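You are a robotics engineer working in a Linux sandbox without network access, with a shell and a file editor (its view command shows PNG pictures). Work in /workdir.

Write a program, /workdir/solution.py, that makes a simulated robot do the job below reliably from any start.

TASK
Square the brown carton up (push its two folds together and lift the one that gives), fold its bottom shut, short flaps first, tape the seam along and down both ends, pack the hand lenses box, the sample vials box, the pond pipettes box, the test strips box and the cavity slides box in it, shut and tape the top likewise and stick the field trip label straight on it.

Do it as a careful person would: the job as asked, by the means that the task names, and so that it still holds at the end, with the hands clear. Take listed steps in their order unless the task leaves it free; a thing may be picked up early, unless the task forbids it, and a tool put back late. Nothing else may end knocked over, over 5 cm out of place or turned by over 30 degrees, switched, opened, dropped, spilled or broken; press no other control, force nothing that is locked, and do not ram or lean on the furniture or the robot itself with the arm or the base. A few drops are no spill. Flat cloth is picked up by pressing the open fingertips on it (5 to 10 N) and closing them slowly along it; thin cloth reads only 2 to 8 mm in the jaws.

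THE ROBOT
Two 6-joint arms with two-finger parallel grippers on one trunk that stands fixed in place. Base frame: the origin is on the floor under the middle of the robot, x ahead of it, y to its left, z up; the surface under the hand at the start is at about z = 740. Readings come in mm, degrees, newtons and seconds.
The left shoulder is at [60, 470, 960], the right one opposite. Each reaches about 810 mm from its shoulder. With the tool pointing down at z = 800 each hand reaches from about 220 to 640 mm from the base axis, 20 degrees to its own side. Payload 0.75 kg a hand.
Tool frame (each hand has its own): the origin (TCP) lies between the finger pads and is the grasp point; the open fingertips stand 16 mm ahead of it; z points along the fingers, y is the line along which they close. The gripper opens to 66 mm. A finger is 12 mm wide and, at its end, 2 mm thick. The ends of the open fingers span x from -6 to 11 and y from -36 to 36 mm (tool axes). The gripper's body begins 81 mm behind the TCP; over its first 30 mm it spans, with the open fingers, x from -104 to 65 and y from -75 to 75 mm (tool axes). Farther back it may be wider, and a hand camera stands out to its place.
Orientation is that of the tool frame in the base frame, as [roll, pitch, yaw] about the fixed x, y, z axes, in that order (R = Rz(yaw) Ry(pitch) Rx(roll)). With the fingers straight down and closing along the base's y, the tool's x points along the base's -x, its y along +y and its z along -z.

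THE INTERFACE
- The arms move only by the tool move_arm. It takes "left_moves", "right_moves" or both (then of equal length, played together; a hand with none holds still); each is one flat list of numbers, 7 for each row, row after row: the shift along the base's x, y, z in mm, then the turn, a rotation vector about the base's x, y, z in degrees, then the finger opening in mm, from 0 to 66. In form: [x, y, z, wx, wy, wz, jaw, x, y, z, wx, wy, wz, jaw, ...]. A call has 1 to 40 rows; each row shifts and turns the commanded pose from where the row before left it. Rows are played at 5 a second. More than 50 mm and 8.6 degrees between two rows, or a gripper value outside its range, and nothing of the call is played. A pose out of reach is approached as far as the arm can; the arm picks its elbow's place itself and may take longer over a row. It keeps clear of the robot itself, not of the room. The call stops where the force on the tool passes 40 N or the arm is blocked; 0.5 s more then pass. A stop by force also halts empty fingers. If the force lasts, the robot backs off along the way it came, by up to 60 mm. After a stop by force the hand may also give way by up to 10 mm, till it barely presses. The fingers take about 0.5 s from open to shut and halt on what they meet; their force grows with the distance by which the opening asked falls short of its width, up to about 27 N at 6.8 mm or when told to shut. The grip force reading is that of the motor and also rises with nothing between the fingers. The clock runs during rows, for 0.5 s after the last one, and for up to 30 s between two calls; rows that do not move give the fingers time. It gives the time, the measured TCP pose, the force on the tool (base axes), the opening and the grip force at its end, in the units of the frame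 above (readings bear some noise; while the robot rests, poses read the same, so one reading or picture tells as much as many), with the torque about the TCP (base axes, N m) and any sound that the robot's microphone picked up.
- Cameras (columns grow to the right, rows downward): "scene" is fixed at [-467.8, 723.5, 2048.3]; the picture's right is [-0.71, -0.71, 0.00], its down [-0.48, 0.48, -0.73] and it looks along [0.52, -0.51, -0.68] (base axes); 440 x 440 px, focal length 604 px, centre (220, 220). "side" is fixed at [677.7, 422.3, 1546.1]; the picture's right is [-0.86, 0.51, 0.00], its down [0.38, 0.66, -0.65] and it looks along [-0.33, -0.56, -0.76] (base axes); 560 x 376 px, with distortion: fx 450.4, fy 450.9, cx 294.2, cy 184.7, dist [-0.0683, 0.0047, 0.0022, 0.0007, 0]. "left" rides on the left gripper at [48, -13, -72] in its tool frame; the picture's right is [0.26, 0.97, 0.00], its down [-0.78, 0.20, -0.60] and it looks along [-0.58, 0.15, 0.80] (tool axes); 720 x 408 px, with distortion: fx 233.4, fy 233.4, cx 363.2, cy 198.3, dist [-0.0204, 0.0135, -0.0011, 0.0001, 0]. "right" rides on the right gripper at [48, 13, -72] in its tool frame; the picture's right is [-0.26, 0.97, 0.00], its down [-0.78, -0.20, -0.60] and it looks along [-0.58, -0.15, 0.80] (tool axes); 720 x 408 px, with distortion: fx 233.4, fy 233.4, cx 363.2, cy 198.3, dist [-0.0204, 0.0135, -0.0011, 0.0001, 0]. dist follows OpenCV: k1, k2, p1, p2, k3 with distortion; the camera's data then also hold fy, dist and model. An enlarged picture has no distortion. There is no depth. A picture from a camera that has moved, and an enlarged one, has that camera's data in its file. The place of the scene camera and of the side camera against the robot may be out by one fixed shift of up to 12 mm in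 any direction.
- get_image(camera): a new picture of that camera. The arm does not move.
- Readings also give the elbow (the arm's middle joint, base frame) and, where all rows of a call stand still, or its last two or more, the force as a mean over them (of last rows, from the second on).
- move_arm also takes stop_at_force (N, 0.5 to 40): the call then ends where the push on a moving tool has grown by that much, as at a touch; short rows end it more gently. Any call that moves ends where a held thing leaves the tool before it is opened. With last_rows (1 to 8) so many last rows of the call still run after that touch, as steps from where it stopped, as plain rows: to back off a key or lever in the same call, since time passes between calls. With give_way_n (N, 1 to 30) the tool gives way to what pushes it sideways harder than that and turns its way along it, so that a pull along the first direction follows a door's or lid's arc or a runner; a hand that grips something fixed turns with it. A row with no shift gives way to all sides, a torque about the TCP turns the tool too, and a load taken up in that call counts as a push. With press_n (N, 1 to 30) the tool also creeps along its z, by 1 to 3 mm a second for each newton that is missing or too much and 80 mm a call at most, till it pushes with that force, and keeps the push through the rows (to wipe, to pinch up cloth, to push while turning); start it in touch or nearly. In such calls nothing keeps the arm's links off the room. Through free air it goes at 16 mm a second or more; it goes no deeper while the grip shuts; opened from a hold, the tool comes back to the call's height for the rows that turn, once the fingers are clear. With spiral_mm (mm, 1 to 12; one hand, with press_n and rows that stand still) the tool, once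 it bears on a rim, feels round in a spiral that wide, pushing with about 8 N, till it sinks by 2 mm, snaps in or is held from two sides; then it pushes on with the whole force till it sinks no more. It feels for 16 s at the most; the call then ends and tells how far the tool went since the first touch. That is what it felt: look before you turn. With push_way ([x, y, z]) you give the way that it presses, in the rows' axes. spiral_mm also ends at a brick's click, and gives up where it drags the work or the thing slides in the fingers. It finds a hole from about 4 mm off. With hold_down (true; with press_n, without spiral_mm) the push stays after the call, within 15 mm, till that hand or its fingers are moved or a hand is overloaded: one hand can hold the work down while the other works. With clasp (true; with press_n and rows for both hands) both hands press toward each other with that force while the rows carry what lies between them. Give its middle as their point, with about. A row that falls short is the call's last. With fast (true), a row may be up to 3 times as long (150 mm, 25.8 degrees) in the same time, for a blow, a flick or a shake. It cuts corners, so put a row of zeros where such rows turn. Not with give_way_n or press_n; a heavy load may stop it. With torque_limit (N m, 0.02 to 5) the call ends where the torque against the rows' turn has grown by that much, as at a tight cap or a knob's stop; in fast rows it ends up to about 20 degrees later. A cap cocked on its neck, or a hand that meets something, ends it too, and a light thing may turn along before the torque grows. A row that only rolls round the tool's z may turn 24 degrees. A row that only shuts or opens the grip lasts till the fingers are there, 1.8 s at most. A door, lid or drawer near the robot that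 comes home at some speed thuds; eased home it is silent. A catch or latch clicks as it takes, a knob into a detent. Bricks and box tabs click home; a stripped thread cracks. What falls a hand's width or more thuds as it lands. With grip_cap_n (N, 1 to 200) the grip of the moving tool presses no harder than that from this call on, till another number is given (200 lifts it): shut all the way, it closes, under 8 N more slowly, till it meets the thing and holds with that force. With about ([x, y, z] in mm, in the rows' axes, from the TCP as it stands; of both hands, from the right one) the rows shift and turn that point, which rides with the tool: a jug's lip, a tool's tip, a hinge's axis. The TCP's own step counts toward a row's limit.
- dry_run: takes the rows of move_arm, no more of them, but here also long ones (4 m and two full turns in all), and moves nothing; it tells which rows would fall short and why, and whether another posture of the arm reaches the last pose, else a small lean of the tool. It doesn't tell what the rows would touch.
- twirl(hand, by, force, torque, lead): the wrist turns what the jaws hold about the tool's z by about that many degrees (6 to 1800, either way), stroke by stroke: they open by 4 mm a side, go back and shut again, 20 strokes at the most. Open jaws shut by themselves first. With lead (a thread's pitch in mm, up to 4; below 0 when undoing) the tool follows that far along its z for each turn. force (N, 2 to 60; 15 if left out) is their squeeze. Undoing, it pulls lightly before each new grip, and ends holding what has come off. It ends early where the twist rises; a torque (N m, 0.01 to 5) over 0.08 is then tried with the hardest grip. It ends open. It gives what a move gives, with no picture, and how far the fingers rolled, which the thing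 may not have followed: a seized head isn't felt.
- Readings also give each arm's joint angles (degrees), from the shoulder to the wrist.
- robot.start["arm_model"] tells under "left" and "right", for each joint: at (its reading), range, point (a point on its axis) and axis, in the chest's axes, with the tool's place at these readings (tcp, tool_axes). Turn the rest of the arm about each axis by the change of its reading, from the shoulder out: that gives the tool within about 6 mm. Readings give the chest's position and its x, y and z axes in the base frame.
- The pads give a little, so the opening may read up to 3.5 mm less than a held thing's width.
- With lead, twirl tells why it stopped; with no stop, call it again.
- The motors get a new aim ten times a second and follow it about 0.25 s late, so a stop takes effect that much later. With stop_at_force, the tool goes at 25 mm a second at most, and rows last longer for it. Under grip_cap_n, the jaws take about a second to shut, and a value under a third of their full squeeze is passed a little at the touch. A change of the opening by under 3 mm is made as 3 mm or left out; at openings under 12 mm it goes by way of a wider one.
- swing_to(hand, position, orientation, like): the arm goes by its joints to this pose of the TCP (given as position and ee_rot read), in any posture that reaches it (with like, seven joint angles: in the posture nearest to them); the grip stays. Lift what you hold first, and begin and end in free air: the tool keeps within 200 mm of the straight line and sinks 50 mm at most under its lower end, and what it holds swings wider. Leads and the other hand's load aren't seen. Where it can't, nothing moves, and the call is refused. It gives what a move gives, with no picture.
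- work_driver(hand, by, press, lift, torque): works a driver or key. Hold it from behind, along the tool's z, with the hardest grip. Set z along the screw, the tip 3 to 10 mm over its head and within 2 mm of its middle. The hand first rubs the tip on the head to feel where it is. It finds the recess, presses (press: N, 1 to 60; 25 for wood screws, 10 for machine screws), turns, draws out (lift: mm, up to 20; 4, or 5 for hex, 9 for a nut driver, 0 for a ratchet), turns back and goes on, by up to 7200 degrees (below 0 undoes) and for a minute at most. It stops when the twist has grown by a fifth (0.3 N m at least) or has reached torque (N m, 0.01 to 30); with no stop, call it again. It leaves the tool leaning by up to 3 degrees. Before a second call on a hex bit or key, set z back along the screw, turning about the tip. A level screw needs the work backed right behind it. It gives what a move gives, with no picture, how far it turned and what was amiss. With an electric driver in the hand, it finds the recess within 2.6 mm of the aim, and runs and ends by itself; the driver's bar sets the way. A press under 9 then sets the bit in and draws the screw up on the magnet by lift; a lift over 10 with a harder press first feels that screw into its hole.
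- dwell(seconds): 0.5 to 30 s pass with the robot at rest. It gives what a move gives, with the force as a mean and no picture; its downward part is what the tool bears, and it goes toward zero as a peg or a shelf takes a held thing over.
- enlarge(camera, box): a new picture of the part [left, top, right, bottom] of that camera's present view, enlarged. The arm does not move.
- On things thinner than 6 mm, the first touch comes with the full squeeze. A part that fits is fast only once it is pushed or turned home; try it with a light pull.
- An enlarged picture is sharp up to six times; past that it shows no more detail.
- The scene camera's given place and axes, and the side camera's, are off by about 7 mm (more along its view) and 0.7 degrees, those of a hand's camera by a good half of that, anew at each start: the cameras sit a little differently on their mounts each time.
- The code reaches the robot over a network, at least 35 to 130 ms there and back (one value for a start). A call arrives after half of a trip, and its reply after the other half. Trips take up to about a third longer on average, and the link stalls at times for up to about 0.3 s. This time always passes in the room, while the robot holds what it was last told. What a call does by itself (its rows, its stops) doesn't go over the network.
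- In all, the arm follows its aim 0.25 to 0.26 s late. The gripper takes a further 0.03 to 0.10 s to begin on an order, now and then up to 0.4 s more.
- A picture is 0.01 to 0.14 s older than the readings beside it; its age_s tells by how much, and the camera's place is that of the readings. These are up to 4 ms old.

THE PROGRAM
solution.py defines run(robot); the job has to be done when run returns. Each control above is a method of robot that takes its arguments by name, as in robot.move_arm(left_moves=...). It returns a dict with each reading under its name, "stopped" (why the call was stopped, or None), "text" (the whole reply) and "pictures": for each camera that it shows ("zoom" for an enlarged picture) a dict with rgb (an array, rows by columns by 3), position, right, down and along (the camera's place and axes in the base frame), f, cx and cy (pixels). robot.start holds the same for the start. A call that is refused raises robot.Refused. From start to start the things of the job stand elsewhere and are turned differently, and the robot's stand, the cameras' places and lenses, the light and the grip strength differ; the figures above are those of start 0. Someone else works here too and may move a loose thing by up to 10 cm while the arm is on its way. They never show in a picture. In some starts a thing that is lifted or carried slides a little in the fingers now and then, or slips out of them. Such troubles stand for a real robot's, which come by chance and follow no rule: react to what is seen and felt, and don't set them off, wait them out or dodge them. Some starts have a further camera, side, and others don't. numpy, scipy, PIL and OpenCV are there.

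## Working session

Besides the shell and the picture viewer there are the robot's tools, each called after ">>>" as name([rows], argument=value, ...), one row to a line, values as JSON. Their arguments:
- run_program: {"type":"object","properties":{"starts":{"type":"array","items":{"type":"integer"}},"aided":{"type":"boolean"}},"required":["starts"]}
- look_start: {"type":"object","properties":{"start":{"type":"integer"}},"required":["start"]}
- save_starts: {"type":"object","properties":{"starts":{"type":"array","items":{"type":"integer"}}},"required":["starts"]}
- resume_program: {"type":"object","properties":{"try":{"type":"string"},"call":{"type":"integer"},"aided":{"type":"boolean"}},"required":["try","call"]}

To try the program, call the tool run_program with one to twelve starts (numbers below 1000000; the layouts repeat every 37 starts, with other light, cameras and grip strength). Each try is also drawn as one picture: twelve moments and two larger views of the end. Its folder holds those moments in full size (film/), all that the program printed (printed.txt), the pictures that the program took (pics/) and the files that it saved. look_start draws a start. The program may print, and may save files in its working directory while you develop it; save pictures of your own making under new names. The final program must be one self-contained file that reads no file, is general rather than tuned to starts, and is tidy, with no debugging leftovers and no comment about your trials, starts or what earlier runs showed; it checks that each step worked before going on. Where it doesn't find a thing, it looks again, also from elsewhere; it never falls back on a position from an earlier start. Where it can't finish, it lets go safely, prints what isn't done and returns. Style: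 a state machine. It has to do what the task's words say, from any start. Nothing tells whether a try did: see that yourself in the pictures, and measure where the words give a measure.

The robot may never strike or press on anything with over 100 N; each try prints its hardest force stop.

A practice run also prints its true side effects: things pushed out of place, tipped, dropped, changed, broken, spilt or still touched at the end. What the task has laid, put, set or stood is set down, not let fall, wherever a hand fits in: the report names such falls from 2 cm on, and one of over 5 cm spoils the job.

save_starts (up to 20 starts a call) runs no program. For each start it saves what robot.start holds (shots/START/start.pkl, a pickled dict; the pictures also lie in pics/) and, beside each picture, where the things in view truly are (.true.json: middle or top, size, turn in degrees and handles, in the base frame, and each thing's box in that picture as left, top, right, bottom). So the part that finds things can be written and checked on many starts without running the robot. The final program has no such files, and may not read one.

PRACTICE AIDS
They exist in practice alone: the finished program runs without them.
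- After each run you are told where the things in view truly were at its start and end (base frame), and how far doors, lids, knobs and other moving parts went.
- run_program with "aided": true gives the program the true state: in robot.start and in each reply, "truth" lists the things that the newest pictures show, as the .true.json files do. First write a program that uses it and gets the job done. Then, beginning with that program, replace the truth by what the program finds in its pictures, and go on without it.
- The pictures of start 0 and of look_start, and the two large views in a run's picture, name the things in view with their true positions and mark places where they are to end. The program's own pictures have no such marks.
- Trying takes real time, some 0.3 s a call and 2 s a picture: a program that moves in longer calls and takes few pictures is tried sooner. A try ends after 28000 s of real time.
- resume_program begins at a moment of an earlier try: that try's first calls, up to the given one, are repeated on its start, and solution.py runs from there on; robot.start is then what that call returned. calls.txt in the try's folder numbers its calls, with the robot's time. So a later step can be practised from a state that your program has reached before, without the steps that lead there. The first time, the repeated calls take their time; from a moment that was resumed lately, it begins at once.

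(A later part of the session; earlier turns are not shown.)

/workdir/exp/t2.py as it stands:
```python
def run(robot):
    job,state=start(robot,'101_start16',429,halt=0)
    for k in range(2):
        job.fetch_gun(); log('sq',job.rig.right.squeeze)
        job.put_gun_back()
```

```bash
cd /workdir; sed -n 640,1042p src/job.py
```

```text
        self.exits["right"] = [(54, [wedge(B, OPEN / 2, z, w=w) for z in (-20, 100)])]
        rig.move(left=[on_left_flap(B, 85, 10), shifted(on_left_flap(B, 60, 50), 40 * Z)], step=15)
        self.measure_carton()
        self.busy.add("right")
        return "fold_near_flap"

    def pinch_long_flap(self, hand, angle):
        B = self.carton.rim
        self.begin(hand, [on_long_flap(hand, B, angle, 150, 65)] + [on_long_flap(hand, B, a) for a in (angle, 30, 78)], 44.0)
        self.rig.move(**{hand: [on_long_flap(hand, B, angle, 125), on_long_flap(hand, B, angle)]}, step=20, hold=1)
        self.rig.settle(hand, tries=1, within=1.5)
        width = self.rig.grip(hand, SHUT, grip_cap_n=FULL_GRIP_N)
        log("   pinch", hand, width)  # dev
        if width < 1:
            raise Trouble("the long flap is not in the jaws")
        self.exits[hand] = [(SHUT, [on_long_flap(hand, B, a) for a in (68, 58, 48)]),
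                            (24, [on_long_flap(hand, B, 48, 130), shifted(on_long_flap(hand, B, 48, 150), 40 * Z)])]

    def fold_near_flap(self):
        """Folds the near long flap over the short ones: by its edge where the hand has room, else by a push."""
        rig, B, near = self.rig, self.carton.rim, self.carton.upper["near"]
        w, wedged = np.interp(self.carton.upper["far"], [-45, 0], [36, 24]), "right" in self.busy
        if clearance(apply(on_long_flap("left", B, near), hand_skin(44)), FIXTURES) > 1:
            self.pinch_long_flap("left", near)
            arc = [on_long_flap("left", B, a) for a in np.linspace(near, 78, 8)[1:]]
        else:
            arc = [on_near_flap(B, a, force=np.interp(a - near, [0, 20], [0, 4.5])) for a in np.linspace(near, 90, 11)]
            self.begin("left", [shifted(on_near_flap(B, near, 22), 60 * Z)] + arc, SHUT)
            rig.move(left=on_near_flap(B, near, 14), step=20)
        if wedged:
            rig.move(right=wedge(B, OPEN / 2, -29, -4 * Z, w, 12), step=4, turn=2)
        rig.move(left=arc, step=8, hold=1)
        self.carton = self.carton.folded(near=78, left=88, right=88)
        peek(self)  # dev
        if wedged:
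            rig.move(right=wedge(B, OPEN / 2, -20, w=w), jaw={"right": 54}, step=3)
            self.exits["right"] = [(54, wedge(B, OPEN / 2, 100, w=w))]
            self.leave("right")
        self.busy.clear()
        self.measure_carton(flaps=25.0)
        if self.carton.upper["near"] < 50:
            raise Trouble("the near flap does not lie over the short ones")
        return "fold_far_flap"

    def fold_far_flap(self):
        rig, B, far = self.rig, self.carton.rim, self.carton.upper["far"]
        self.pinch_long_flap("right", far)
        rig.move(right=[on_long_flap("right", B, a) for a in np.linspace(far, 78, 11)[1:]], step=10, hold=1)
        if "left" in self.exits:
            self.leave("left")
        else:
            rig.move(left=shifted(rig.left.pose, 70 * Z), step=15)
        self.carton = self.carton.folded(near=45, far=45)
        self.begin("left", [holding_down(B, 12, z) for z in (65, 0)], SHUT)
        rig.move(left=holding_down(B, 12, 12, -4 * Z), step=10)
        del self.exits["right"]
        rig.grip("right", 10)
        rig.move(right=on_long_flap("right", B, 78, 150), step=10)
        rig.move(left=holding_down(B, 12, 0, -12 * Z), right=shifted(on_long_flap("right", B, 78, 170), 90 * Z), step=20, hold=1)
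        return "check_flaps"

    def hold_flaps(self):
        """Presses both long flaps down where they have sprung up."""
        B = self.carton.rim
        self.begin("left", [holding_down(B, 24, z) for z in (60, 42)], SHUT)
        B = self.confirm_carton(flaps=0.0)
        way = [holding_down(B, w, z) for w, z in ((24, 44), (15, 34), (11, 20))] + [holding_down(B, 12, 0, -12 * Z)]
        self.rig.move(left=way, step=8, hold=1)
        return "check_flaps"

    def check_flaps(self):
        self.busy.add("left")
        B = self.measure_carton(self.carton.with_flaps((90, 90, 90, 90)), flaps=25.0)
        proud = self.rig.left.pose[2, 3] - holding_down(B, 12)[2, 3]
        log("   proud", proud)  # dev
        if proud > 8 or self.carton.upper["far"] < 65:
            self.done.discard(f"fold the {self.carton.end} shut")
            raise Trouble("the flaps do not lie flat")
        self.carton = self.carton.with_flaps((90, 90, 90, 90))
        self.done.add(f"fold the {self.carton.end} shut")
        return "fetch_gun"

    # The tape

    @property
    def hold(self):
        """The gun's pose in the right tool frame, but for its play between the pads."""
        return gun_in_hand(*(self.hang * (1, 0, 1, 1, 1)))

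    def watch_gun(self, unsure=False):
        if abs(self.rig.right.width - 22) > 4:
            raise Trouble("the gun has left the jaws")
        hang = self.eyes.gun_in_hand(self.hang, unsure)
        if hang is not None:
            self.hang, self.load["right"] = hang, apply(gun_in_hand(*hang), GUN_SKIN)
        elif unsure:
            raise Trouble("the gun does not show in the jaws")

    def take_handle(self, poses, force, width=22.0):
        """Grips the handle of the lying gun, in a posture that serves for these poses; the first three lead there."""
        rig = self.rig
        self.begin("right", poses, width + 23)
        rig.move(right=poses[1:3], step=20, hold=1)
        rig.settle("right", tries=1, within=2.0)
        if abs(rig.grip("right", SHUT, rows=6, grip_cap_n=force) - width) > 3:
            raise Trouble("the gun's handle is not in the jaws")

    def aim_at_gun(self, way):
        """Looks at the gun from the start of a way, which gives the hand's poses from the gun's; gives those poses."""
        self.begin("right", way(self.gun), 45.0)
        self.gun = self.find_level("gun", self.gun)
        return way(self.gun)

    def slide_gun(self, shift):
        """Slides the lying gun by its handle, and keeps count of how far it is from its place."""
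        poses = self.aim_at_gun(lambda G: [lifting_gun(shifted(G, share * shift), 0, lift=z)
                                           for share, z in ((0, 110), (0, 40), (0, 2), (1, 2), (1, 110))])
        self.take_handle(poses, FULL_GRIP_N)
        before, self.gun, self.gun_shift = self.gun, shifted(self.gun, shift), self.gun_shift + shift
        self.rig.move(right=poses[3], step=6, hold=1)
        self.rig.grip("right", 45)
        self.rig.move(right=poses[4])
        self.gun = self.find_level("gun", self.gun)
        self.gun_shift += (self.gun - before)[:3, 3] - shift

    def lift_gun(self, rearward):
        """Lifts the gun about its nose with a light grip, so that it swings in the jaws till it hangs well for taping."""
        def way(G):
            G, back = G @ pose(None, -rearward * X), max(G[0, 3] - 370, 60)
            return [*(lifting_gun(G, 0, lift=z) for z in (110, 40, 2)), *(lifting_gun(G, a, a / 3) for a in range(10, 61, 10)),
                    lifting_gun(G, 60, 20, 32), *(lifting_gun(G, 60, lean, 110, back) for lean in (24, 32, 40, 48))]

        rig, poses = self.rig, self.aim_at_gun(way)
        self.take_handle(poses, GUN_SWING_N)
        self.gun_place, self.hang = self.gun, vec(14, 0, 0, 0, 0)
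        rig.move(right=poses[3:9], step=20, turn=3)
        rig.move(right=poses[9], step=5)
        rig.move(right=poses[10], step=12, turn=2)
        for T in poses[11:]:
            rig.move(right=T, turn=1.5, hold=3)
            self.watch_gun(unsure=True)
            if self.hang[0] > 17:
                break
        rig.grip("right", SHUT, rows=6, grip_cap_n=FULL_GRIP_N)
        self.watch_gun()

    def fetch_gun(self):
        for rearward in (4, 8, 6):
            self.lift_gun(rearward)
            if 12 < self.hang[0] < 33:
                return "tape_left_wall"
            self.return_gun()
        raise Trouble("the gun does not hang well in the jaws")

    def gun_at(self, u, z, rake, push=0.0, way=0.0):
        """The gun with its roller at (u, z), and its push: toward the right, turned down by `way` degrees."""
        B = self.carton.rim
        return shifted(gun_on_seam(B, u, z, rake), self.aside * B[:3, 1]), B[:3, :3] @ rot(Y, way) @ X * (push + self.firmer * (push > 0))

    def roll(self, *stops, step=8, braced=False):
        """Takes the roller through such stops, and trims the commands that follow by what it misses of the last."""
        rig, B = self.rig, self.carton.rim
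        guns = [self.gun_at(*stop) for stop in stops]
        against = [bracing(B, force=np.linalg.norm(force)) for _, force in guns] if braced else None
        rig.move(left=against, right=[carrying_gun(shifted(G, self.trim), self.hold, force) for G, force in guns],
                 step=step, turn=4, hold=1)
        (G, force), roller = guns[-1], apply(self.hold, GUN_ROLLER)
        miss = apply(holding_gun(G, self.hold, force), roller) - apply(rig.right.pose, roller)
        log("   miss", B[:3, :3].T @ miss, B[:3, :3].T @ self.trim, self.firmer, end=" ")  # dev
        trace_gun(self, stops[-1], B)  # dev
        miss -= force * (miss @ force) / max(force @ force, 1e-6)
        if np.linalg.norm(miss) > 22:
            raise Trouble("something holds the tape gun up")
        self.trim = np.clip(self.trim + 0.7 * miss, -14, 14)

    def lay_tape(self, *stops, **how):
        """Rolls to each stop, and presses harder at the last one till the tape is heard to take."""
        self.rig.sounds.clear()
        DEV["heard"] = 0  # dev
        for stop in stops:
            self.roll(stop, **how)
        while "rip" not in self.rig.sounds and self.firmer < 3:
            self.firmer += 1
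            self.roll(stops[-1], **how)
        return "rip" in self.rig.sounds

    def hover(self, *stops, **how):
        """Takes the roller through free air, and trims its place at the last stop."""
        self.firmer = min(self.tries["check_tape", len(self.done)], 2)
        self.roll(*stops, **how)
        self.roll(stops[-1])

    def tape_left_wall(self):
        """Sets the roller on the left wall, rolls it up and sets it on the seam."""
        rig, end, top = self.rig, ROLLER_END, ROLLER_TOP
        self.trim = 25 * self.carton.rim[:3, 1]
        over = [self.gun_at(*stop) for stop in ((190, 55, 62), (0, 70, 55), (-90, 60, 55))]
        rig.move(right=[carrying_gun(shifted(G, self.trim), self.hold, force) for G, force in over], step=24, turn=4)
        self.trim = np.zeros(3)
        self.roll((-end - 25, 25, 64), (-end - 22, -20, 78), step=24)
        self.watch_gun(unsure=True)
        B = self.confirm_carton(flaps=0.0)
        self.hover((-end - 10, -46, 83), step=10)
        if self.carton.end == "bottom":
            rig.move(left=holding_down(B, 12, 0, vec(-2, 0, -19)))
        self.lay_tape((-end, -46, 83, 6), step=3)
        self.roll((-end, -46, 83, 6))
        self.lay_tape((-end, -28, 81, 6), (-end, -21, 80, 6), (-end, -6, 78, 6), step=4)
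        self.roll((-end - 3, 0, 78), (-end - 2, top + 6, 77), (-106, top + 9, 76), step=6)
        for self.aside in dict.fromkeys((self.aside, 7, -7, 0)):
            self.hover((-91, top + 8, 75), step=6)
            if self.lay_tape((-90, top, 75, 9, 90), step=4):
                break
        else:
            raise Trouble("the tape does not take on the seam")
        self.watch_gun()
        u, w, z = apply(inverse(self.measure_carton(flaps=0.0)) @ rig.right.pose @ gun_in_hand(*self.hang), GUN_ROLLER)
        log("   roller", u, w, z)  # dev
        if u < -106 or abs(w) > 16 or z > top + 10:
            raise Trouble("the roller does not stand on the seam")
        return "tape_seam"

    def tape_seam(self):
        """Rolls the tape along the seam, while the left hand holds the carton beside it."""
        rig, B = self.rig, self.carton.rim
        rig.move(left=[holding_down(B, 12, 0, -3 * Z), holding_down(B, 12, 20), beside_seam(B, 25), beside_seam(B, 0, 11)],
                 step=12, hold=1)
        for u, rake, push in ((-65, 67, 10), (-40, 58, 10), (-10, 48, 9.5), (20, 39, 9), (48, 29, 9), (74, 18, 8)):
            self.lay_tape((u, ROLLER_TOP, rake, push, 90))
        rig.move(left=[beside_seam(B, 0, 3), beside_seam(B, 45)])
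        return "tape_right_wall"

    def tape_right_wall(self):
        """Rolls the tape to the seam's end and down the right wall, and cuts it there; the left hand backs the carton."""
        rig, end, top = self.rig, ROLLER_END, ROLLER_TOP
        self.begin("left", [bracing(self.carton.rim, off, z) for off, z in ((25, 60), (0, 0))], SHUT)
        self.watch_gun()
        B = self.confirm_carton(flaps=0.0)
        rig.move(left=[bracing(B, 20), bracing(B, 3)], step=15)
        self.lay_tape((97, top, 13, 8, 90), step=5)
        self.hover((100, top + 3, 12), (end + 2, top + 2, 12), (end + 9, top - 4, 12), step=6)
        self.roll((end + 8, -15, 13), step=6)
        self.lay_tape((end, -29, 16, 7, 180), step=3, braced=True)
        self.lay_tape((end, -51, 24, 7, 180), step=4, braced=True)
        for stop in ((end, -52, 40, 6, 180), (end, -54, 54, 4.5, 180), (end + 2, -54, 62, 4, 180)):
            self.roll(stop, braced=True)
        rig.move(left=bracing(B, 8), right=carrying_gun(gun_on_seam(B, end + 12, -52, 60), self.hold, 0 * Z), step=5)
        rig.move(left=[bracing(B, 20), bracing(B, 30, 60)], step=15, turn=4,
                 right=[carrying_gun(gun_on_seam(B, *stop), self.hold, 0 * Z) for stop in ((end + 30, -50, 60), (end + 60, 20, 70))])
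        self.busy.clear()
        self.unchecked_tape = True
        return "put_gun_back"

    def return_gun(self):
        """Takes the gun away from the carton and lays it where it was, if it is still in the jaws."""
        rig, G = self.rig, self.gun
        lean = max(self.hang[0] + 20, 20)
        first = 90 + self.hang[0] - lean

        def lowering(angle, lift=0.0):
            T = lifting_gun(G, angle, lean * angle / first, lift)
            return shifted(T, -G[:3, :3] @ rot(Y, angle) @ vec(self.hang[3], 0, self.hang[4]))

        if clearance(apply(rig.right.goal @ self.hold, GUN_SKIN), self.things("gun")) < 25:
            with contextlib.suppress(Trouble):
                rig.move(right=shifted(rig.right.goal, 70 * Z), step=12)
        if abs(rig.right.width - 22) < 4:
            self.begin("right", [lowering(first, 70), lowering(first), lowering(0)], without=["gun"])
            rig.move(right=lowering(first, 14), step=16)
            rig.move(right=[lowering(a, 4) for a in np.linspace(first, 0, 8)], step=14, hold=1)
            rig.settle("right", tries=1, within=3.0)
            rig.grip("right", 45)
            rig.move(right=lowering(0, 110))
        self.hang = None
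        self.load.pop("right", None)

    def gun_is_back(self, G):
        if G is not None and np.all(np.less(gap(G, self.gun_place), (30, 15))):
            self.gun, self.gun_place = G, None
        return self.gun_place is None

    def put_gun_back(self):
        self.return_gun()
        self.eyes.glance(self.gun[:3, 3], 400)
        return "check_tape" if self.gun_is_back(self.eyes.level_thing("gun", self.gun)) else "take_stock"

    def check_tape(self):
        """Looks at both end walls and at the seam between them."""
        self.park("left")
        self.eyes.seen = []
        for hand in HANDS:
            self.begin(hand, [facing_end_wall(hand, self.carton.rim)], OPEN)
            self.eyes.glance(self.carton.rim[:3, 3], 360, keep=True)
        self.carton = self.eyes.carton(self.carton, flaps=0.0, doubt=5.0) or self.carton
        bare, self.unchecked_tape = self.eyes.bare_places(self.carton), False
        if bare:
            raise Trouble("there is no tape on " + ", ".join(bare))
        self.done.add(f"tape the {self.carton.end}")
        return "turn_upright" if self.carton.end == "bottom" else "fetch_label"

    # The label

    def plan_label(self):
        """A hand, a grip and a side of the seam that serve at the feeder and on the carton."""
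        B, fingers = self.carton.rim, hand_skin(LABEL_JAW)
        at_feeder, at_carton = self.things("label"), self.things()
        for grip in label_grips():
            taking = [round_label(self.label, grip, 45), round_label(self.label, grip), holding_label(self.label, grip, 85, 45)]
            if min(clearance(apply(T, fingers), at_feeder) for T in taking) < 3:
                continue
            for hand, w in itertools.product(HANDS[::-1], (34, -34)):
                L = label_place(B, hand, w)
                laying = [holding_label(L, grip, 100), holding_label(L, grip), holding_label(L, grip, 40, 50)]
                pressing = [on_label(OTHER[hand], L, y, z) for y, z in ((90, 60), (-6, 0))]
                if (min(best_posture(*way)[1] for way in ((hand, taking), (hand, laying), (OTHER[hand], pressing))) > 3
                        and clearance(apply(laying[1], HAND_SKIN), at_carton) > 5):
                    return hand, grip, w
        raise Trouble("no hand can take the label")

    def fetch_label(self):
        """Pinches the end of the label that stands out from the feeder, and peels the label off."""
        rig = self.rig
        self.park(*HANDS)
        self.label = before = self.find_level("label", self.label)
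        hand, grip, w = self.plan_label()
        log("   label plan", hand, w, grip[0], grip[1][:3, 2] * 10)  # dev
        self.begin(hand, [round_label(before, grip, back) for back in (45, 0)], LABEL_JAW)
        self.busy.add(hand)
        self.label = L = self.find_level("label", before)
        if gap(before, L)[0] > 14:
            raise Trouble("the label is not where it was")
        rig.move(**{hand: [round_label(L, grip, back) for back in (20, 0)]}, step=8, hold=1)
        rig.settle(hand)
        rig.move(**{hand: holding_label(L, grip, 2)}, jaw={hand: 14}, step=4, hold=1)
        rig.grip(hand, SHUT, grip_cap_n=FULL_GRIP_N)
        peek_label(self, hand)  # dev
        rig.move(**{hand: [holding_label(L, grip, *at) for at in ((15, 2), (45, 20), (85, 45))]}, step=8)
        self.eyes.glance(L[:3, 3], 300)
        if self.eyes.label_at(L) is not None:
            raise Trouble("the label is still on the feeder")
        self.label_plan, self.load[hand] = (hand, grip, w), apply(inverse(grip[1]), skin(-LABEL_HALF - 12 * Z, LABEL_HALF))
        return "lay_label"

    def lay_label(self):
        """Lays the label on the carton, far end first."""
        rig, (hand, grip, w) = self.rig, self.label_plan
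        L, other = label_place(self.carton.rim, hand, w), OTHER[hand]
        self.busy.add(hand)
        self.begin(hand, [holding_label(L, grip, height) for height in (100, 0)])
        self.begin(other, [on_label(other, L, y, z) for y, z in ((90, 60), (-6, 0))], SHUT)
        L = label_place(self.confirm_carton(flaps=0.0), hand, w)
        pinch = self.find("label", lambda: self.eyes.label_in_hand(hand, grip[1]), rig.arms[hand].pose[:3, 3], 260)
        grip = grip[0], pinch
        self.begin(other, [on_label(other, L, y, z) for y, z in ((90, 60), (-6, 0))], SHUT)
        rig.move(**{hand: holding_label(L, grip, 75)}, step=10, hold=1)
        rig.settle(hand)
        rig.move(**{hand: [holding_label(L, grip, height) for height in (60, 45, 30, 15, 3)]}, step=4, hold=1)
        self.label_plan = hand, grip, w
        peek_label(self, hand)  # dev
        return "press_label"

    def dab(self, hand, L, places):
        for y in places:
            self.rig.move(**{hand: [self.rig.arms[hand].goal if y == places[0] else on_label(hand, L, y + 8, 10),
                                    on_label(hand, L, y, 10)]}, step=12)
            self.rig.move(**{hand: on_label(hand, L, y, force=8)}, step=5, hold=2)

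    def press_label(self):
        """The other hand presses the label on and holds it while the fingers come free; they then press their end on."""
        rig, (hand, grip, w) = self.rig, self.label_plan
        L, other = label_place(self.carton.rim, hand, w), OTHER[hand]
        self.label_plan, self.stuck = None, inverse(self.carton.rim) @ L
        del self.load[hand]
        self.dab(other, L, (42, 26, 10, -5))
        rig.grip(hand, 12)
        rig.move(**{hand: [holding_label(L, grip, 1, back) for back in (8, 36)]}, step=3, hold=1)
        rig.move(**{hand: holding_label(L, grip, 40, 50)}, step=8)
        peek_label(self, hand)  # dev
        rig.move(**{other: [on_label(other, L, -5, 10), on_label(other, L, 60, 60)]}, step=12)
        self.busy.clear()
        self.park(other)
        self.begin(hand, [on_label(hand, L, -10, z) for z in (50, 0)], SHUT)
        self.dab(hand, L, (-10, -26, -42))
        rig.move(**{hand: [on_label(hand, L, -42, z) for z in (10, 60)]}, step=12)
        return "check_label"

    def check_label(self):
        self.park(*HANDS)
        B = self.measure_carton(flaps=0.0)
        L = self.find("label", lambda: self.eyes.label_at(B @ self.stuck), B[:3, 3], 300)
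        log("   label on carton", apply(inverse(B), L[:3, 3]), wrap(yaw_of(L) - yaw_of(B), 90))  # dev
        if abs(wrap(yaw_of(L) - yaw_of(B), 90)) < 5:
            self.done.add("stick the label on straight")
        return "tidy_up"

    def tidy_up(self):
        """Slides the gun back to its place, if it had to make way."""
        if np.linalg.norm(self.gun_shift) > 20:
            self.slide_gun(-self.gun_shift)
            self.park("right")
        if np.linalg.norm(self.gun_shift) > 25:
            raise Trouble("the gun is not back in its place")
        self.done.add("put the tape gun back")
```

```bash
cd /workdir; cat src/eyes.py; cat tmp/t2.py
```

```text
ANYWHERE = {"carton": ((150, -450), (640, 100)), "box": ((170, -420), (760, 480)),
            "gun": ((220, -780), (620, -330)), "label": ((400, -300), (800, 200))}


def round_about(point, reach=150):
    return np.asarray(point[:2]) - reach, np.asarray(point[:2]) + reach


class Eyes:
    """Finds the things in the pictures that were last taken. A finder gives None for what does not show."""

    def __init__(self, rig):
        self.rig, self.seen, self.casts, self.fixes = rig, [], {}, {}
        self.lenses = {camera: View(picture, rig.arms.get(camera)) for camera, picture in rig.robot.start["pictures"].items()}

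    def look(self, camera, point=None, size=0.0):
        """A new picture: all of it, or a ball of this size round a point, enlarged. None if that is out of sight."""
        lens, box = self.lenses[camera], None
        if camera in HANDS:
            arm = self.rig.arms[camera]
            lens.read_joints = arm.read_joints
            lens.correct(arm.offsets, arm.mount)
        if point is not None:
            middle, radius = lens.project(point), max(size / 2 * lens.f / np.linalg.norm(point - lens.eye), 30)
            box = np.clip([*(middle - radius), *(middle + radius)], 0, (lens.width, lens.height) * 2)
            if min(box[2:] - box[:2]) < min(radius * 0.6, 100):
                return None
        view = self.rig.look(camera, None if camera in HANDS and (point is None or radius > 90) else box)
        view.cast, view.place = self.casts.get(camera, view.cast), self.fixes.get(camera, HERE) @ view.place
        return view

    def glance(self, point, size, keep=False):
        """New pictures of a ball from all cameras whose places are known."""
        views = [self.look(camera, point, size) for camera in (*HANDS, *self.fixes)]
        self.seen = self.seen * keep + [view for view in views if view]

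    def calibrate_hands(self):
        misses = calibrate(self.rig, self.seen)
        log("   cal", len(misses), np.median(misses), np.mean(misses < 1))  # dev
        if np.mean(misses < 1.0) < 0.6:
            raise Trouble("the hand cameras' pictures do not agree")
        for hand in HANDS:
            self.casts[hand] = colour_cast([view for view in self.seen if view.hand == hand])
        for view in self.seen:
            view.cast, view.paints = self.casts[view.hand], {}

    def calibrate_fixed(self, parts, points):
        """Finds the true places of the fixed cameras from known things, which lie round these points."""
        for camera, lens in self.lenses.items():
            views = [] if camera in HANDS else [view for point in points for view in [self.look(camera, point, 560)] if view]
            if not views:
                continue
            self.casts[camera] = colour_cast(views)
            for view in views:
                view.cast, view.doubt = self.casts[camera], 0.1

            def error(numbers):
                return pose(from_rotvec(numbers[:3] / 20), lens.eye + numbers[3:]) @ pose(None, -lens.eye)

            def shape(numbers):
                return [(name, moved(own, error(numbers)), moved(hiding, error(numbers))) for name, own, hiding in parts]

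            fit = Fit(views, shape, np.zeros(6), (14, 14, 14, 10, 10, 10), 55.0)
            log("   fixed", camera, fit.numbers, fit.hits, round(fit.share, 2), fit.doubts)  # dev
            if fit.hits > 150 and fit.share > 0.4:
                self.fixes[camera] = inverse(error(fit.numbers))

    def mat(self, carton):
        """The mat under the flat carton."""
        guesses = [level(carton.x + x, carton.y + 20, 0, MAT - 0.5) for x in range(-100, 101, 25)]
        fits = [fit_level(self.seen, [("dim", MAT_TOP, [])], T, (30, 30, 1, 0.3), 32, panel_blocks(carton)) for T in guesses]
        fit = self.first_good([max(fits, key=lambda fit: fit.hits)], 100, 0.18, 1.5)
        log("   mat", self.last.numbers, self.last.hits, self.last.share, sorted(f.hits for f in fits))  # dev
        return fit and fit.pose

    def first_good(self, fits, hits, share, doubt):
        """The first of these fits that has met enough of its outline to be sure of its place."""
        for fit in fits:
            self.last = fit  # dev
            if fit.hits >= hits and fit.share >= share and fit.doubts[:3].max() <= doubt:
                return fit
        return None

    def carton(self, guess, anywhere=False, opening=4.0, flaps=8.0, share=0.55, doubt=1.6):
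        """The carton near the guess; opening and flaps tell by how many degrees those may be out."""
        flaps *= guess.stance != "lying"
        how = dict(opening=opening * (guess.opening > 10 or opening > 10), flaps=np.full(4, flaps))

        def refined(fit):
            other = likeliest_flaps(self.seen, fit.carton) if flaps > 20 else fit.carton
            return fit if other is fit.carton else max(fit, fit_carton(self.seen, other, **how), key=lambda fit: fit.score)

        def fits():
            if not anywhere:
                yield refined(fit_carton(self.seen, guess, **how))
            yaws = np.arange(-150, -29, 5) if anywhere else guess.yaw + np.arange(-40, 41, 5)
            region = ANYWHERE["carton"] if anywhere else round_about((guess.x, guess.y))
            yield refined(fit_carton(self.seen, search_carton(self.seen, guess, *region, yaws), 32.0, **how))

        fit = self.first_good(fits(), 40, share, doubt)
        return fit and fit.carton

    def box(self, name, guess, hiding):
        def fits():
            if guess is not None:
                yield fit_box(self.seen, name, guess, hiding, trust=3.0)
            taken = list(hiding)
            for region in ([] if guess is None else [round_about(guess[:2, 3])]) + [ANYWHERE["box"]] * 3:
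                T = search_box(self.seen, name, *region, taken)
                yield fit_box(self.seen, name, T, hiding)
                taken.append(block(T, -BOXES[name] / 2, BOXES[name] / 2))

        fit = self.first_good(fits(), 25, 0.55, 2.5)
        return fit and fit.pose

    def level_thing(self, kind, guess):
        """The gun or the label as it lies."""
        looks, seek, spread = {"gun": (GUN_LOOKS, search_gun, 1.0), "label": (LABEL_LOOKS, search_label, 1.5)}[kind]

        def fits():
            if guess is not None:
                yield fit_level(self.seen, looks, guess, (20, 20, 15, spread))
            yield fit_level(self.seen, looks, seek(self.seen, *ANYWHERE[kind]), (20, 20, 15, spread))

        fit = self.first_good(fits(), 40, 0.25 if kind == "label" else 0.4, 2.0)
        return fit and (level(*fit.numbers) if kind == "label" else fit.pose)

    def fallen_gun(self, hiding):
        fit = self.first_good([fit_fallen_gun(self.seen, (180, -900), (720, 60), hiding)], 120, 0.42, 2.0)
        return fit and fit.pose

    def gun_in_hand(self, guess, unsure=False):
        """The numbers of how the gun hangs in the right jaws."""
        tool = self.rig.right.pose
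        self.glance(apply(tool, (20, 0, 100)), 380)
        doubts = ((12, 4, 2, 6, 3), 20.0) if unsure else ((3, 4, 1, 3, 1.5), 12.0)

        def best(cameras):
            views = [view for view in self.seen if view.hand in cameras]
            fit = fit_gun_in_hand(views, tool, guess, *doubts)
            for by in (-12, 12, -26, -42) if unsure else ():
                other = fit_gun_in_hand(views, tool, np.add(guess, (by, 0, 0, 0, 0)), *doubts)
                if other.hits > 1.25 * fit.hits:
                    fit = fit_gun_in_hand(views, tool, other.numbers, *doubts)
            return fit

        fit = self.first_good(map(best, (["right", None], ["right"])), 40, 0.35, 2.5)
        return fit and fit.numbers

    def box_in_hand(self, hand, name, held):
        """The tool's pose in the frame of the box that it holds, with what the box has slid."""
        view = self.look(hand)
        self.seen = [view]
        fit = self.first_good([fit_box_in_hand(self.seen, name, view.tool @ inverse(held))], 15, 0.65, 4.0)
        return fit and shifted(held, -fit.numbers[1:])

    def label_in_hand(self, hand, pinch):
        """The tool's pose in the frame of the label that it holds."""
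        tool = self.rig.arms[hand].pose
        fit = self.first_good([fit_label_in_hand([view for view in self.seen if view.hand != hand], tool @ inverse(pinch))],
                              25, 0.24, 3.0)
        return fit and inverse(fit.pose) @ tool

    def label_at(self, L):
        """The label, if it lies flat near L."""
        fit = self.first_good([fit_level(self.seen, LABEL_LOOKS, L, (12, 12, 8, 1.0))], 35, 0.27, 2.0)
        return fit and fit.pose

    def bare_places(self, carton):
        """Which parts of the seam show no tape."""
        B, end, top = carton.rim, LONG / 2 + CARD + 0.5, CARD / 2 + 0.5
        solid = [block(B, (1.5 - end, -SHORT / 2 - 3, -WALL), (end - 1.5, SHORT / 2 + 3, top - 1))]
        steps = np.linspace(-1, 1, 5)[:, None]
        stretches = [("the seam", vec(u, 0, top) + 8 * steps * X) for u in range(-90, 91, 10)]
        stretches += [(f"the {hand} wall", vec(SIDE[hand] * end, 0, z) + 4 * steps * Z) for hand in HANDS for z in (-14, -24, -34)]
        shown = [max(band_shows(view, apply(B, points), B[:3, 1], solid) for view in self.seen) for _, points in stretches]
        log("   tape", *[round(100 * v) for v in shown])  # dev
        return sorted({name for (name, _), share in zip(stretches, shown) if share < 0.05})

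    def box_shows(self, name, T):
        """Whether the top of a box is seen at T."""
        top = [(x, y, 1) for x in np.linspace(-0.8, 0.8, 9) for y in (-0.3, 0.1, 0.5, 0.8)]
        shares = [cover([view], name, apply(T, BOXES[name] / 2 * top)) for view in self.seen]
        log("   shows", name, *[np.sum(share * weight) / max(weight.sum(), 6) for share, weight in shares])  # dev
        return any(np.sum(share * weight) > 0.4 * max(weight.sum(), 6) for share, weight in shares)
exec(open('/workdir/tools/lib.py').read())
import glob,sys
for q in sorted(sum((glob.glob(f'/workdir/runs/{g}/pics/q*.pkl') for g in sys.argv[1:]),[])):
    kind,a,seen,T=pickle.load(open(q,'rb'))
    if kind!='tape': continue
    c=ascarton(a[0]); run=q.split('/')[3]
    vs=[asview(pickle.load(open(f'/workdir/runs/{run}/pics/v{n:04d}.pkl','rb'))) for n in seen]
    B,end,top=c.rim,LONG/2+CARD+.5,CARD/2+.5
    solid=[block(B,(1.5-end,-SHORT/2-3,-WALL),(end-1.5,SHORT/2+3,top-1))]
    steps=np.linspace(-1,1,5)[:,None]
    for hand in HANDS[:1]:
      for v in vs:
        r=[band_shows(v,apply(B,vec(SIDE[hand]*end,0,z)+2*steps*Z),B[:3,1],solid) for z in range(-6,-60,-3)]
        if max(r)>0: print(run[4:],c.end[:3],hand[0],v.cam[:2],*['%2d'%(100*x) for x in r])
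```

```bash
cd /workdir; grep -n "def band_shows" -A28 src/*.py; sed -i 's/for hand in HANDS\[:1\]:/for hand in HANDS:/' tmp/t2.py; python3 tmp/t2.py '144_*' '141_*' | head -120
```

```text
src/shapes.py:208:def band_shows(view, points, across, hiding):
src/shapes.py-209-    """By how much a band along these points differs in colour from the card on both sides, as far as it is in sight."""
src/shapes.py-210-    spots = np.asarray(points)[:, None] + np.array([-43, -40, -37, -11, -7, 7, 11, 37, 40, 43])[:, None] * across
src/shapes.py-211-    pixels = view.project(spots)
src/shapes.py-212-    clear = view.sees(pixels) & (first_hit(view.eye, spots.reshape(-1, 3), hiding) > 0.999).reshape(spots.shape[:2])
src/shapes.py-213-    colours = np.log(sample(cv2.GaussianBlur(view.rgb, (0, 0), 1.0), pixels) + 8.0)
src/shapes.py-214-    rows = (clear & (colours[..., 0] - colours[..., 2] > 0.2)).all(1)
src/shapes.py-215-    if rows.sum() < len(points) / 2:
src/shapes.py-216-        return 0.0
src/shapes.py-217-    first, band, second = (part.mean((0, 1)) for part in np.split(colours[rows], [3, 7], axis=1))
src/shapes.py-218-    return min(np.linalg.norm(band - (first + share * (second - first))) for share in np.linspace(0, 1, 5))
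start106 bot l le 19 18 17 17 19 19 18 17 18 20 20 21 21 22 23 24 21  8
start106 bot l le 19 18 18 18 18 18 18 18 18 19 20 20 20 21 22 22 22 12
start106 bot r sc 47 48 47 46 46 47 46 46 47 47 47 47 48 47 46 44 39 18
start106 bot r si 49 48 48 47 46 46 47 45 45 46 46 47 47 46 44 44 42 29
start106 bot r ri 47 49 46 47 47 45 43 43 44 43 45 46 45 44 44 43 30  8
start106 bot r sc  0  0  0  0 37 72 72 49 42 45 45 45 45 45 42 41 41  0
start106 bot r si  0  0  0  0 24 33 39 40  0  0  0  0  0  0  0  0 41 28
start106 top l le 19 18 20 21 21 21 23 26 28 30 33 37 42 43 41 45 50 48
start106 top l le 19 20 19 19 20 21 22 24 26 29 32 37 40 42 44 47 54 54
start106 top r sc  0  0  0  0  0  0  0  0  0  0  0  0  0  0 64 65 70 70
start106 top r ri 42 43 42 42 43 42 42 43 48 56 62 65 67 69 71 72 73 73
start106 top r sc  0  0  0  0  0  0  0  0  0  0 42 75 92 89 68 70 76 76
start106 top r si  0  0  0  0  0  0  0 80 52 49 58 63 66 67 68 64 60 62
start107 bot l le 33 20 20 19 19 19 19 18 17 18 19 19 18 18 18 19 19 19
start107 bot l sc 17 19 17 18 19 19 19 20 20 19 18 19 21 21 20 23 24 18
start107 bot l le 36 21 20 19 20 20 19 19 19 18 19 19 19 18 18 19 20 19
start107 bot l sc 18 20 18 18 19 18 18 18 19 20 19 18 20 21 21 22 22 17
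start107 bot r si  0  0  0 48 49 50 51 52 53 54 54 55 56 57 56 55 48 24
start107 bot r ri 53 43 44 43 43 43 43 43 43 45 47 48 50 51 52 53 53 52
start107 bot r si  0  0  0  0  0  0  0  0  0  0  0  0 59 56 59 58 51 25
start107 top l le 23 18 17 16 16 17 17 17 17 17 17 18 18 17 17 17 17 16
start107 top l sc 12 20 19 18 19 19 18 17 18 17 16 16 16 15 16 17 16 14
start107 top l le 28 17 17 18 17 16 16 16 17 17 17 17 17 18 18 18 18 17
start107 top l sc 12 20 20 18 17 19 19 18 18 18 16 16 16 16 17 17 16 14
start107 top r si 71 70 69 69 68 68 68 68 69 68 67 67 68 70 69 68 67 65
start107 top r ri 61 49 51 50 51 54 58 61 62 63 65 67 68 68 69 70 69 68
start107 top r si  0  0  0  0  0  0  0  0  0  0  0  0  0  0  0  0 72 62
start108 bot l le 18 18 17 17 17 17 17 17 17 17 17 17 17 17 17 17 13  4
start108 bot l si 14 14 14 14 12 11 12  0  0  0  0  0  0  0  0  0  0  0
start108 bot l le 19 18 17 17 17 17 17 17 17 17 16 16 17 17 17 17 13  4
start108 bot l si 14 15 14 13 10  9  0  0  0  0  0  0  0  0  0  0  0  0
start108 bot r sc 39 39 40 41 42 40 40 41 42 42 43 43 41 40 39 40 32 11
start108 bot r ri 46 46 46 45 45 45 43 40 40 41 42 42 44 44 44 43 40 31
start108 top l le 15 15 15 15 16 16 17 17 16 17 19 24 29 29 31 32 32 34
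start108 top l si 30 32 32 34 33 32 32 32 31 29 28 28 31  0  0  0  0  0
start108 top l le 15 15 15 15 16 16 16 16 16 17 19 24 28 29 30 31 32 33
start108 top l si 30 34 32 33 34 32 31 29 27 28 30 31 33  0  0  0  0  0
start108 top r sc 57 56 56 56 56 56 55 56 57 58 58 58 56 56 54 55 54 52
start108 top r ri 33 36 36 36 37 38 39 42 51 58 61 62 65 68 66 65 66 67
start110 bot l le 20 18 17 17 17 17 17 17 17 17 17 18 19 19 20 21 21 18
start110 bot l sc 46 53 49 48 47 46 45 45 46 45 44 44 43 43 43 44 44 37
start110 bot l le 19 17 17 16 16 16 16 16 16 16 17 17 18 18 19 20 21 18
start110 bot l sc 47 54 50 49 49 48 48 47 47 47 45 44 44 44 44 45 45 37
start110 bot r ri 72 75 76 75 74 75 75 73 73 75 76 78 78 78 79 80 78 65
start110 bot r si  0  0  0  0  0  0  0  0  0  0  0 104 86 71 74 74 61 26
start110 top l le 19 20 21 21 20 22 23 21 23 25 27 28 29 30 30 30 29 23
start110 top l sc 24 24 26 26 27 28 29 29 31 34 34 33 33 33 35 37 39 40
start110 top l le 20 19 19 19 19 20 21 22 23 25 26 28 28 29 30 30 27 22
start110 top l sc 34 33 33 33 32 32 33 33 33 35 36 35 33 33 36 39 38 39
start110 top r si  0  0  0  0  0  0  0  0  0  0  0  0 74 91 122 124 121 119
start110 top r ri 72 74 75 76 76 76 77 78 79 79 80 81 81 80 80 79 79 79
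start110 top r si  0  0  0  0  0  0  0  0  0  0  0  0  0  0  0 110 100 77
start75 bot l le 26 25 24 24 24 23 23 24 24 24 25 27 27 28 29 26 12  2
start75 bot l le 25 24 24 24 23 23 23 23 23 24 25 26 27 27 28 27 14  2
start75 bot r si 34 32 33 33 32 31 33 33 35 36 37 37 38 38 38 39 40 36
start75 bot r ri 54 57 59 58 57 58 59 57 56 59 59 58 57 57 57 56 54 51
start75 bot r si 38 38 41 44 44 44 44 42 41 42 42 43 43 42 44 43 41 35
start75 top l le 25 27 28 28 30 32 32 34 37 40 43 45 45 45 46 47 48 48
start75 top l le 25 27 28 30 32 33 34 36 37 41 46 47 46 48 48 47 47 48
start75 top r si 37 37 36 36 36 36 36 36 38 38 42 49 55 56 57 57 58 59
start75 top r ri 51 53 55 54 52 51 53 54 54 56 59 62 63 65 67 67 68 70
start75 top r si 37 39 40 40 40 40 39 39 39 39 44 52 57 59 60 62 61 59
start78 bot l le 18 17 17 18 19 19 19 20 20 19 19 20 21 21 22 22 17 10
start78 bot l le 18 17 18 18 19 19 19 19 19 19 20 21 21 21 21 21 16 10
start78 bot r sc 51 51 53 52 51 52 53 52 51 54 55 56 56 56 55 55 54 51
start78 bot r si 44 44 40 31 24  0  0  0 14 11  9  2 13 20 20 21 22 22
start78 bot r ri 41 43 42 41 40 38 38 36 37 40 40 41 43 43 45 46 45 35
start78 bot r si 45 43 39 30 23  0  0  0 17 13  5  8 14 19 20 21 21 21
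start78 top l le 23 22 21 14  4  3  2  1  4 15 18 18 18 19 18 17 17 19
start78 top l le 22 23 22 16  4  2  2  0  3 15 19 18 18 18 18 18 18 17
start78 top r sc 60 61 63 64 64 62 62 62 60  0  0  0  0  0  0  0  0  0
start78 top r ri 43 43 43 44 48 51 53 54 59 64 66 65 64 64 65 65 65 65
start78 top l le 28 26 25 24 22 21 21 20 19 18 17 15 15 15 15 13 13 17
start78 top l le 27 26 25 24 23 22 21 20 19 19 17 16 15 14 14 13 13 17
start78 top r sc 62 62 62 61 59 57 57  0  0  0  0  0  0  0  0  0  0  0
start78 top r ri 41 44 46 48 47 48 50 53 56 59 62 63 65 66 65 63 63 64
start80 bot l le 24 22 20 20 19 19 19 19 19 19 18 18 18 18 18 19 19 14
start80 bot l le 24 22 21 20 20 20 19 19 19 19 19 19 18 18 19 20 20 13
start80 bot r sc 67 66 66 66 65 65 64 62 65 66 66 66 66 65 64 64 62 39
start80 bot r ri 48 49 49 48 48 50 52 50 51 54 55 57 59 58 58 58 57 44
start80 top l le 22 22 21 21 22 22 23 23 23 23 25 25 25 25 25 23 21 17
start80 top l le 21 20 20 20 21 21 22 23 23 24 24 24 25 25 24 24 22 16
start80 top r sc 72 71 72 71 68 67 68 66 56 48  0  0  0  0  0  0  0  0
start80 top r ri 53 55 56 55 56 57 58 60 64 63 65 69 71 71 72 71 70 69
start84 bot l le 20 19 18 18 17 17 16 14 14 13 13 12 12 11 11 11 11 11
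start84 bot l le 21 20 18 17 16 16 15 14 13 13 13 11 10 10 10 11 11 10
start84 bot r ri 64 69 72 73 72 72 71 70 72 73 75 76 76 77 77 77 75 54
start84 bot r sc  0  0  0 60 65 74 74 74 74 75 76 63 61  0  0  0 62 31
start84 top l le  0  0  1  0  0  0  1  0  0  3 12 14 13 14 14 14 13 14
start84 top l le  0  0  0  0  0  1  1  1  0  4 13 15 14 14 14 14 15 15
start84 top r ri 68 69 71 71 70 71 72 73 74 74 74 76 79 80 82 81 81 82
start84 top l le 24 23 20 19 19 18 17 17 16 15 15 15 15 14 15 15 15 15
start84 top l le 21 22 19 19 19 18 17 16 16 15 15 14 14 15 15 15 14 15
start84 top r ri 66 68 71 72 72 72 72 73 74 75 75 75 77 78 79 80 79 79
start84 top r sc  0  0  0  0  0  0  0  0 66 66 74 80 81 82 81 81 82 72
start86 bot l le 21 20 19 19 19 19 19 19 18 18 18 19 19 20 20 20 15  4
start86 bot l le 21 20 19 19 19 19 19 19 20 19 19 19 20 20 20 20 14  3
start86 bot r sc 60 62 60 61 63 62 63 63 61 60 60 60 60 60 59 59 58 44
start86 bot r ri 45 44 45 44 43 44 44 43 42 45 48 50 52 53 53 55 55 51
start86 top l le 23 19 19 20 20 19 19 19 19 19 19 20 21 22 23 23 23 23
start86 top l le 22 19 19 19 19 19 19 19 19 19 19 20 21 22 23 24 24 24
start86 top r sc 52 53 54 53 54 54 53 55 57 58 57 55 54 53 54 54 53 54
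start86 top r ri 50 52 53 54 55 57 58 60 62 65 65 67 69 70 70 71 71 73
start89 bot l le 20 21 17 16 16 16 16 15 16 16 15 16 18 18 18 17 17 16
start89 bot l le 20 20 18 17 16 16 16 16 17 17 16 17 17 18 17 16 17 16
start89 bot r sc 67 69 69 67 66 66 66 68 66 65 65 65 64 62  0  0  0  0
start89 bot r ri 49 51 51 52 52 54 53 50 51 54 55 58 59 59 59 59 57 37
start89 top l le 18 17 15 15 14 14 14 14 15 15 14 15 15 14 14 14 14 15
start89 top l le 18 17 16 15 15 14 14 14 14 14 14 14 14 14 13 14 14 14
start89 top r sc 62 61 61 61 61 62 62 62 63 64 64 64 65 65 62 60 58 59
start89 top r ri 58 60 61 61 61 63 67 68 70 72 74 76 76 77 77 77 78 75
start91 bot l le 22 22 21 20 20 20 19 19 19 19 19 20 20 20 21 22 22 19
start91 bot l le 22 21 20 20 20 20 20 19 19 19 19 20 20 20 20 21 22 19
start91 bot r ri 50 50 48 46 45 44 41 42 43 43 44 44 44 45 44 44 28  4
start91 top l le 20 19 20 20 12  2  0  2  3 10 29 36 38 40 42 43 45 46
start91 top l sc 30 35 36 34 32 22  5  2  4  0  0  0  0  0  0  0  0  0
start91 top l le 20 20 20 20 13  2  1  2  3 10 28 34 37 39 39 41 44 46
start91 top l sc 32 38 39 34 31 21  5  1  0  0  0  0  0  0  0  0  0  0
start91 top r ri 40 40 40 41 44 47 50 52 57 61 63 65 68 68 68 68 65 67
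start92 bot l le 22 19 18 18 18 18 19 19 19 20 20 19 20 20 20 20 16  5
```

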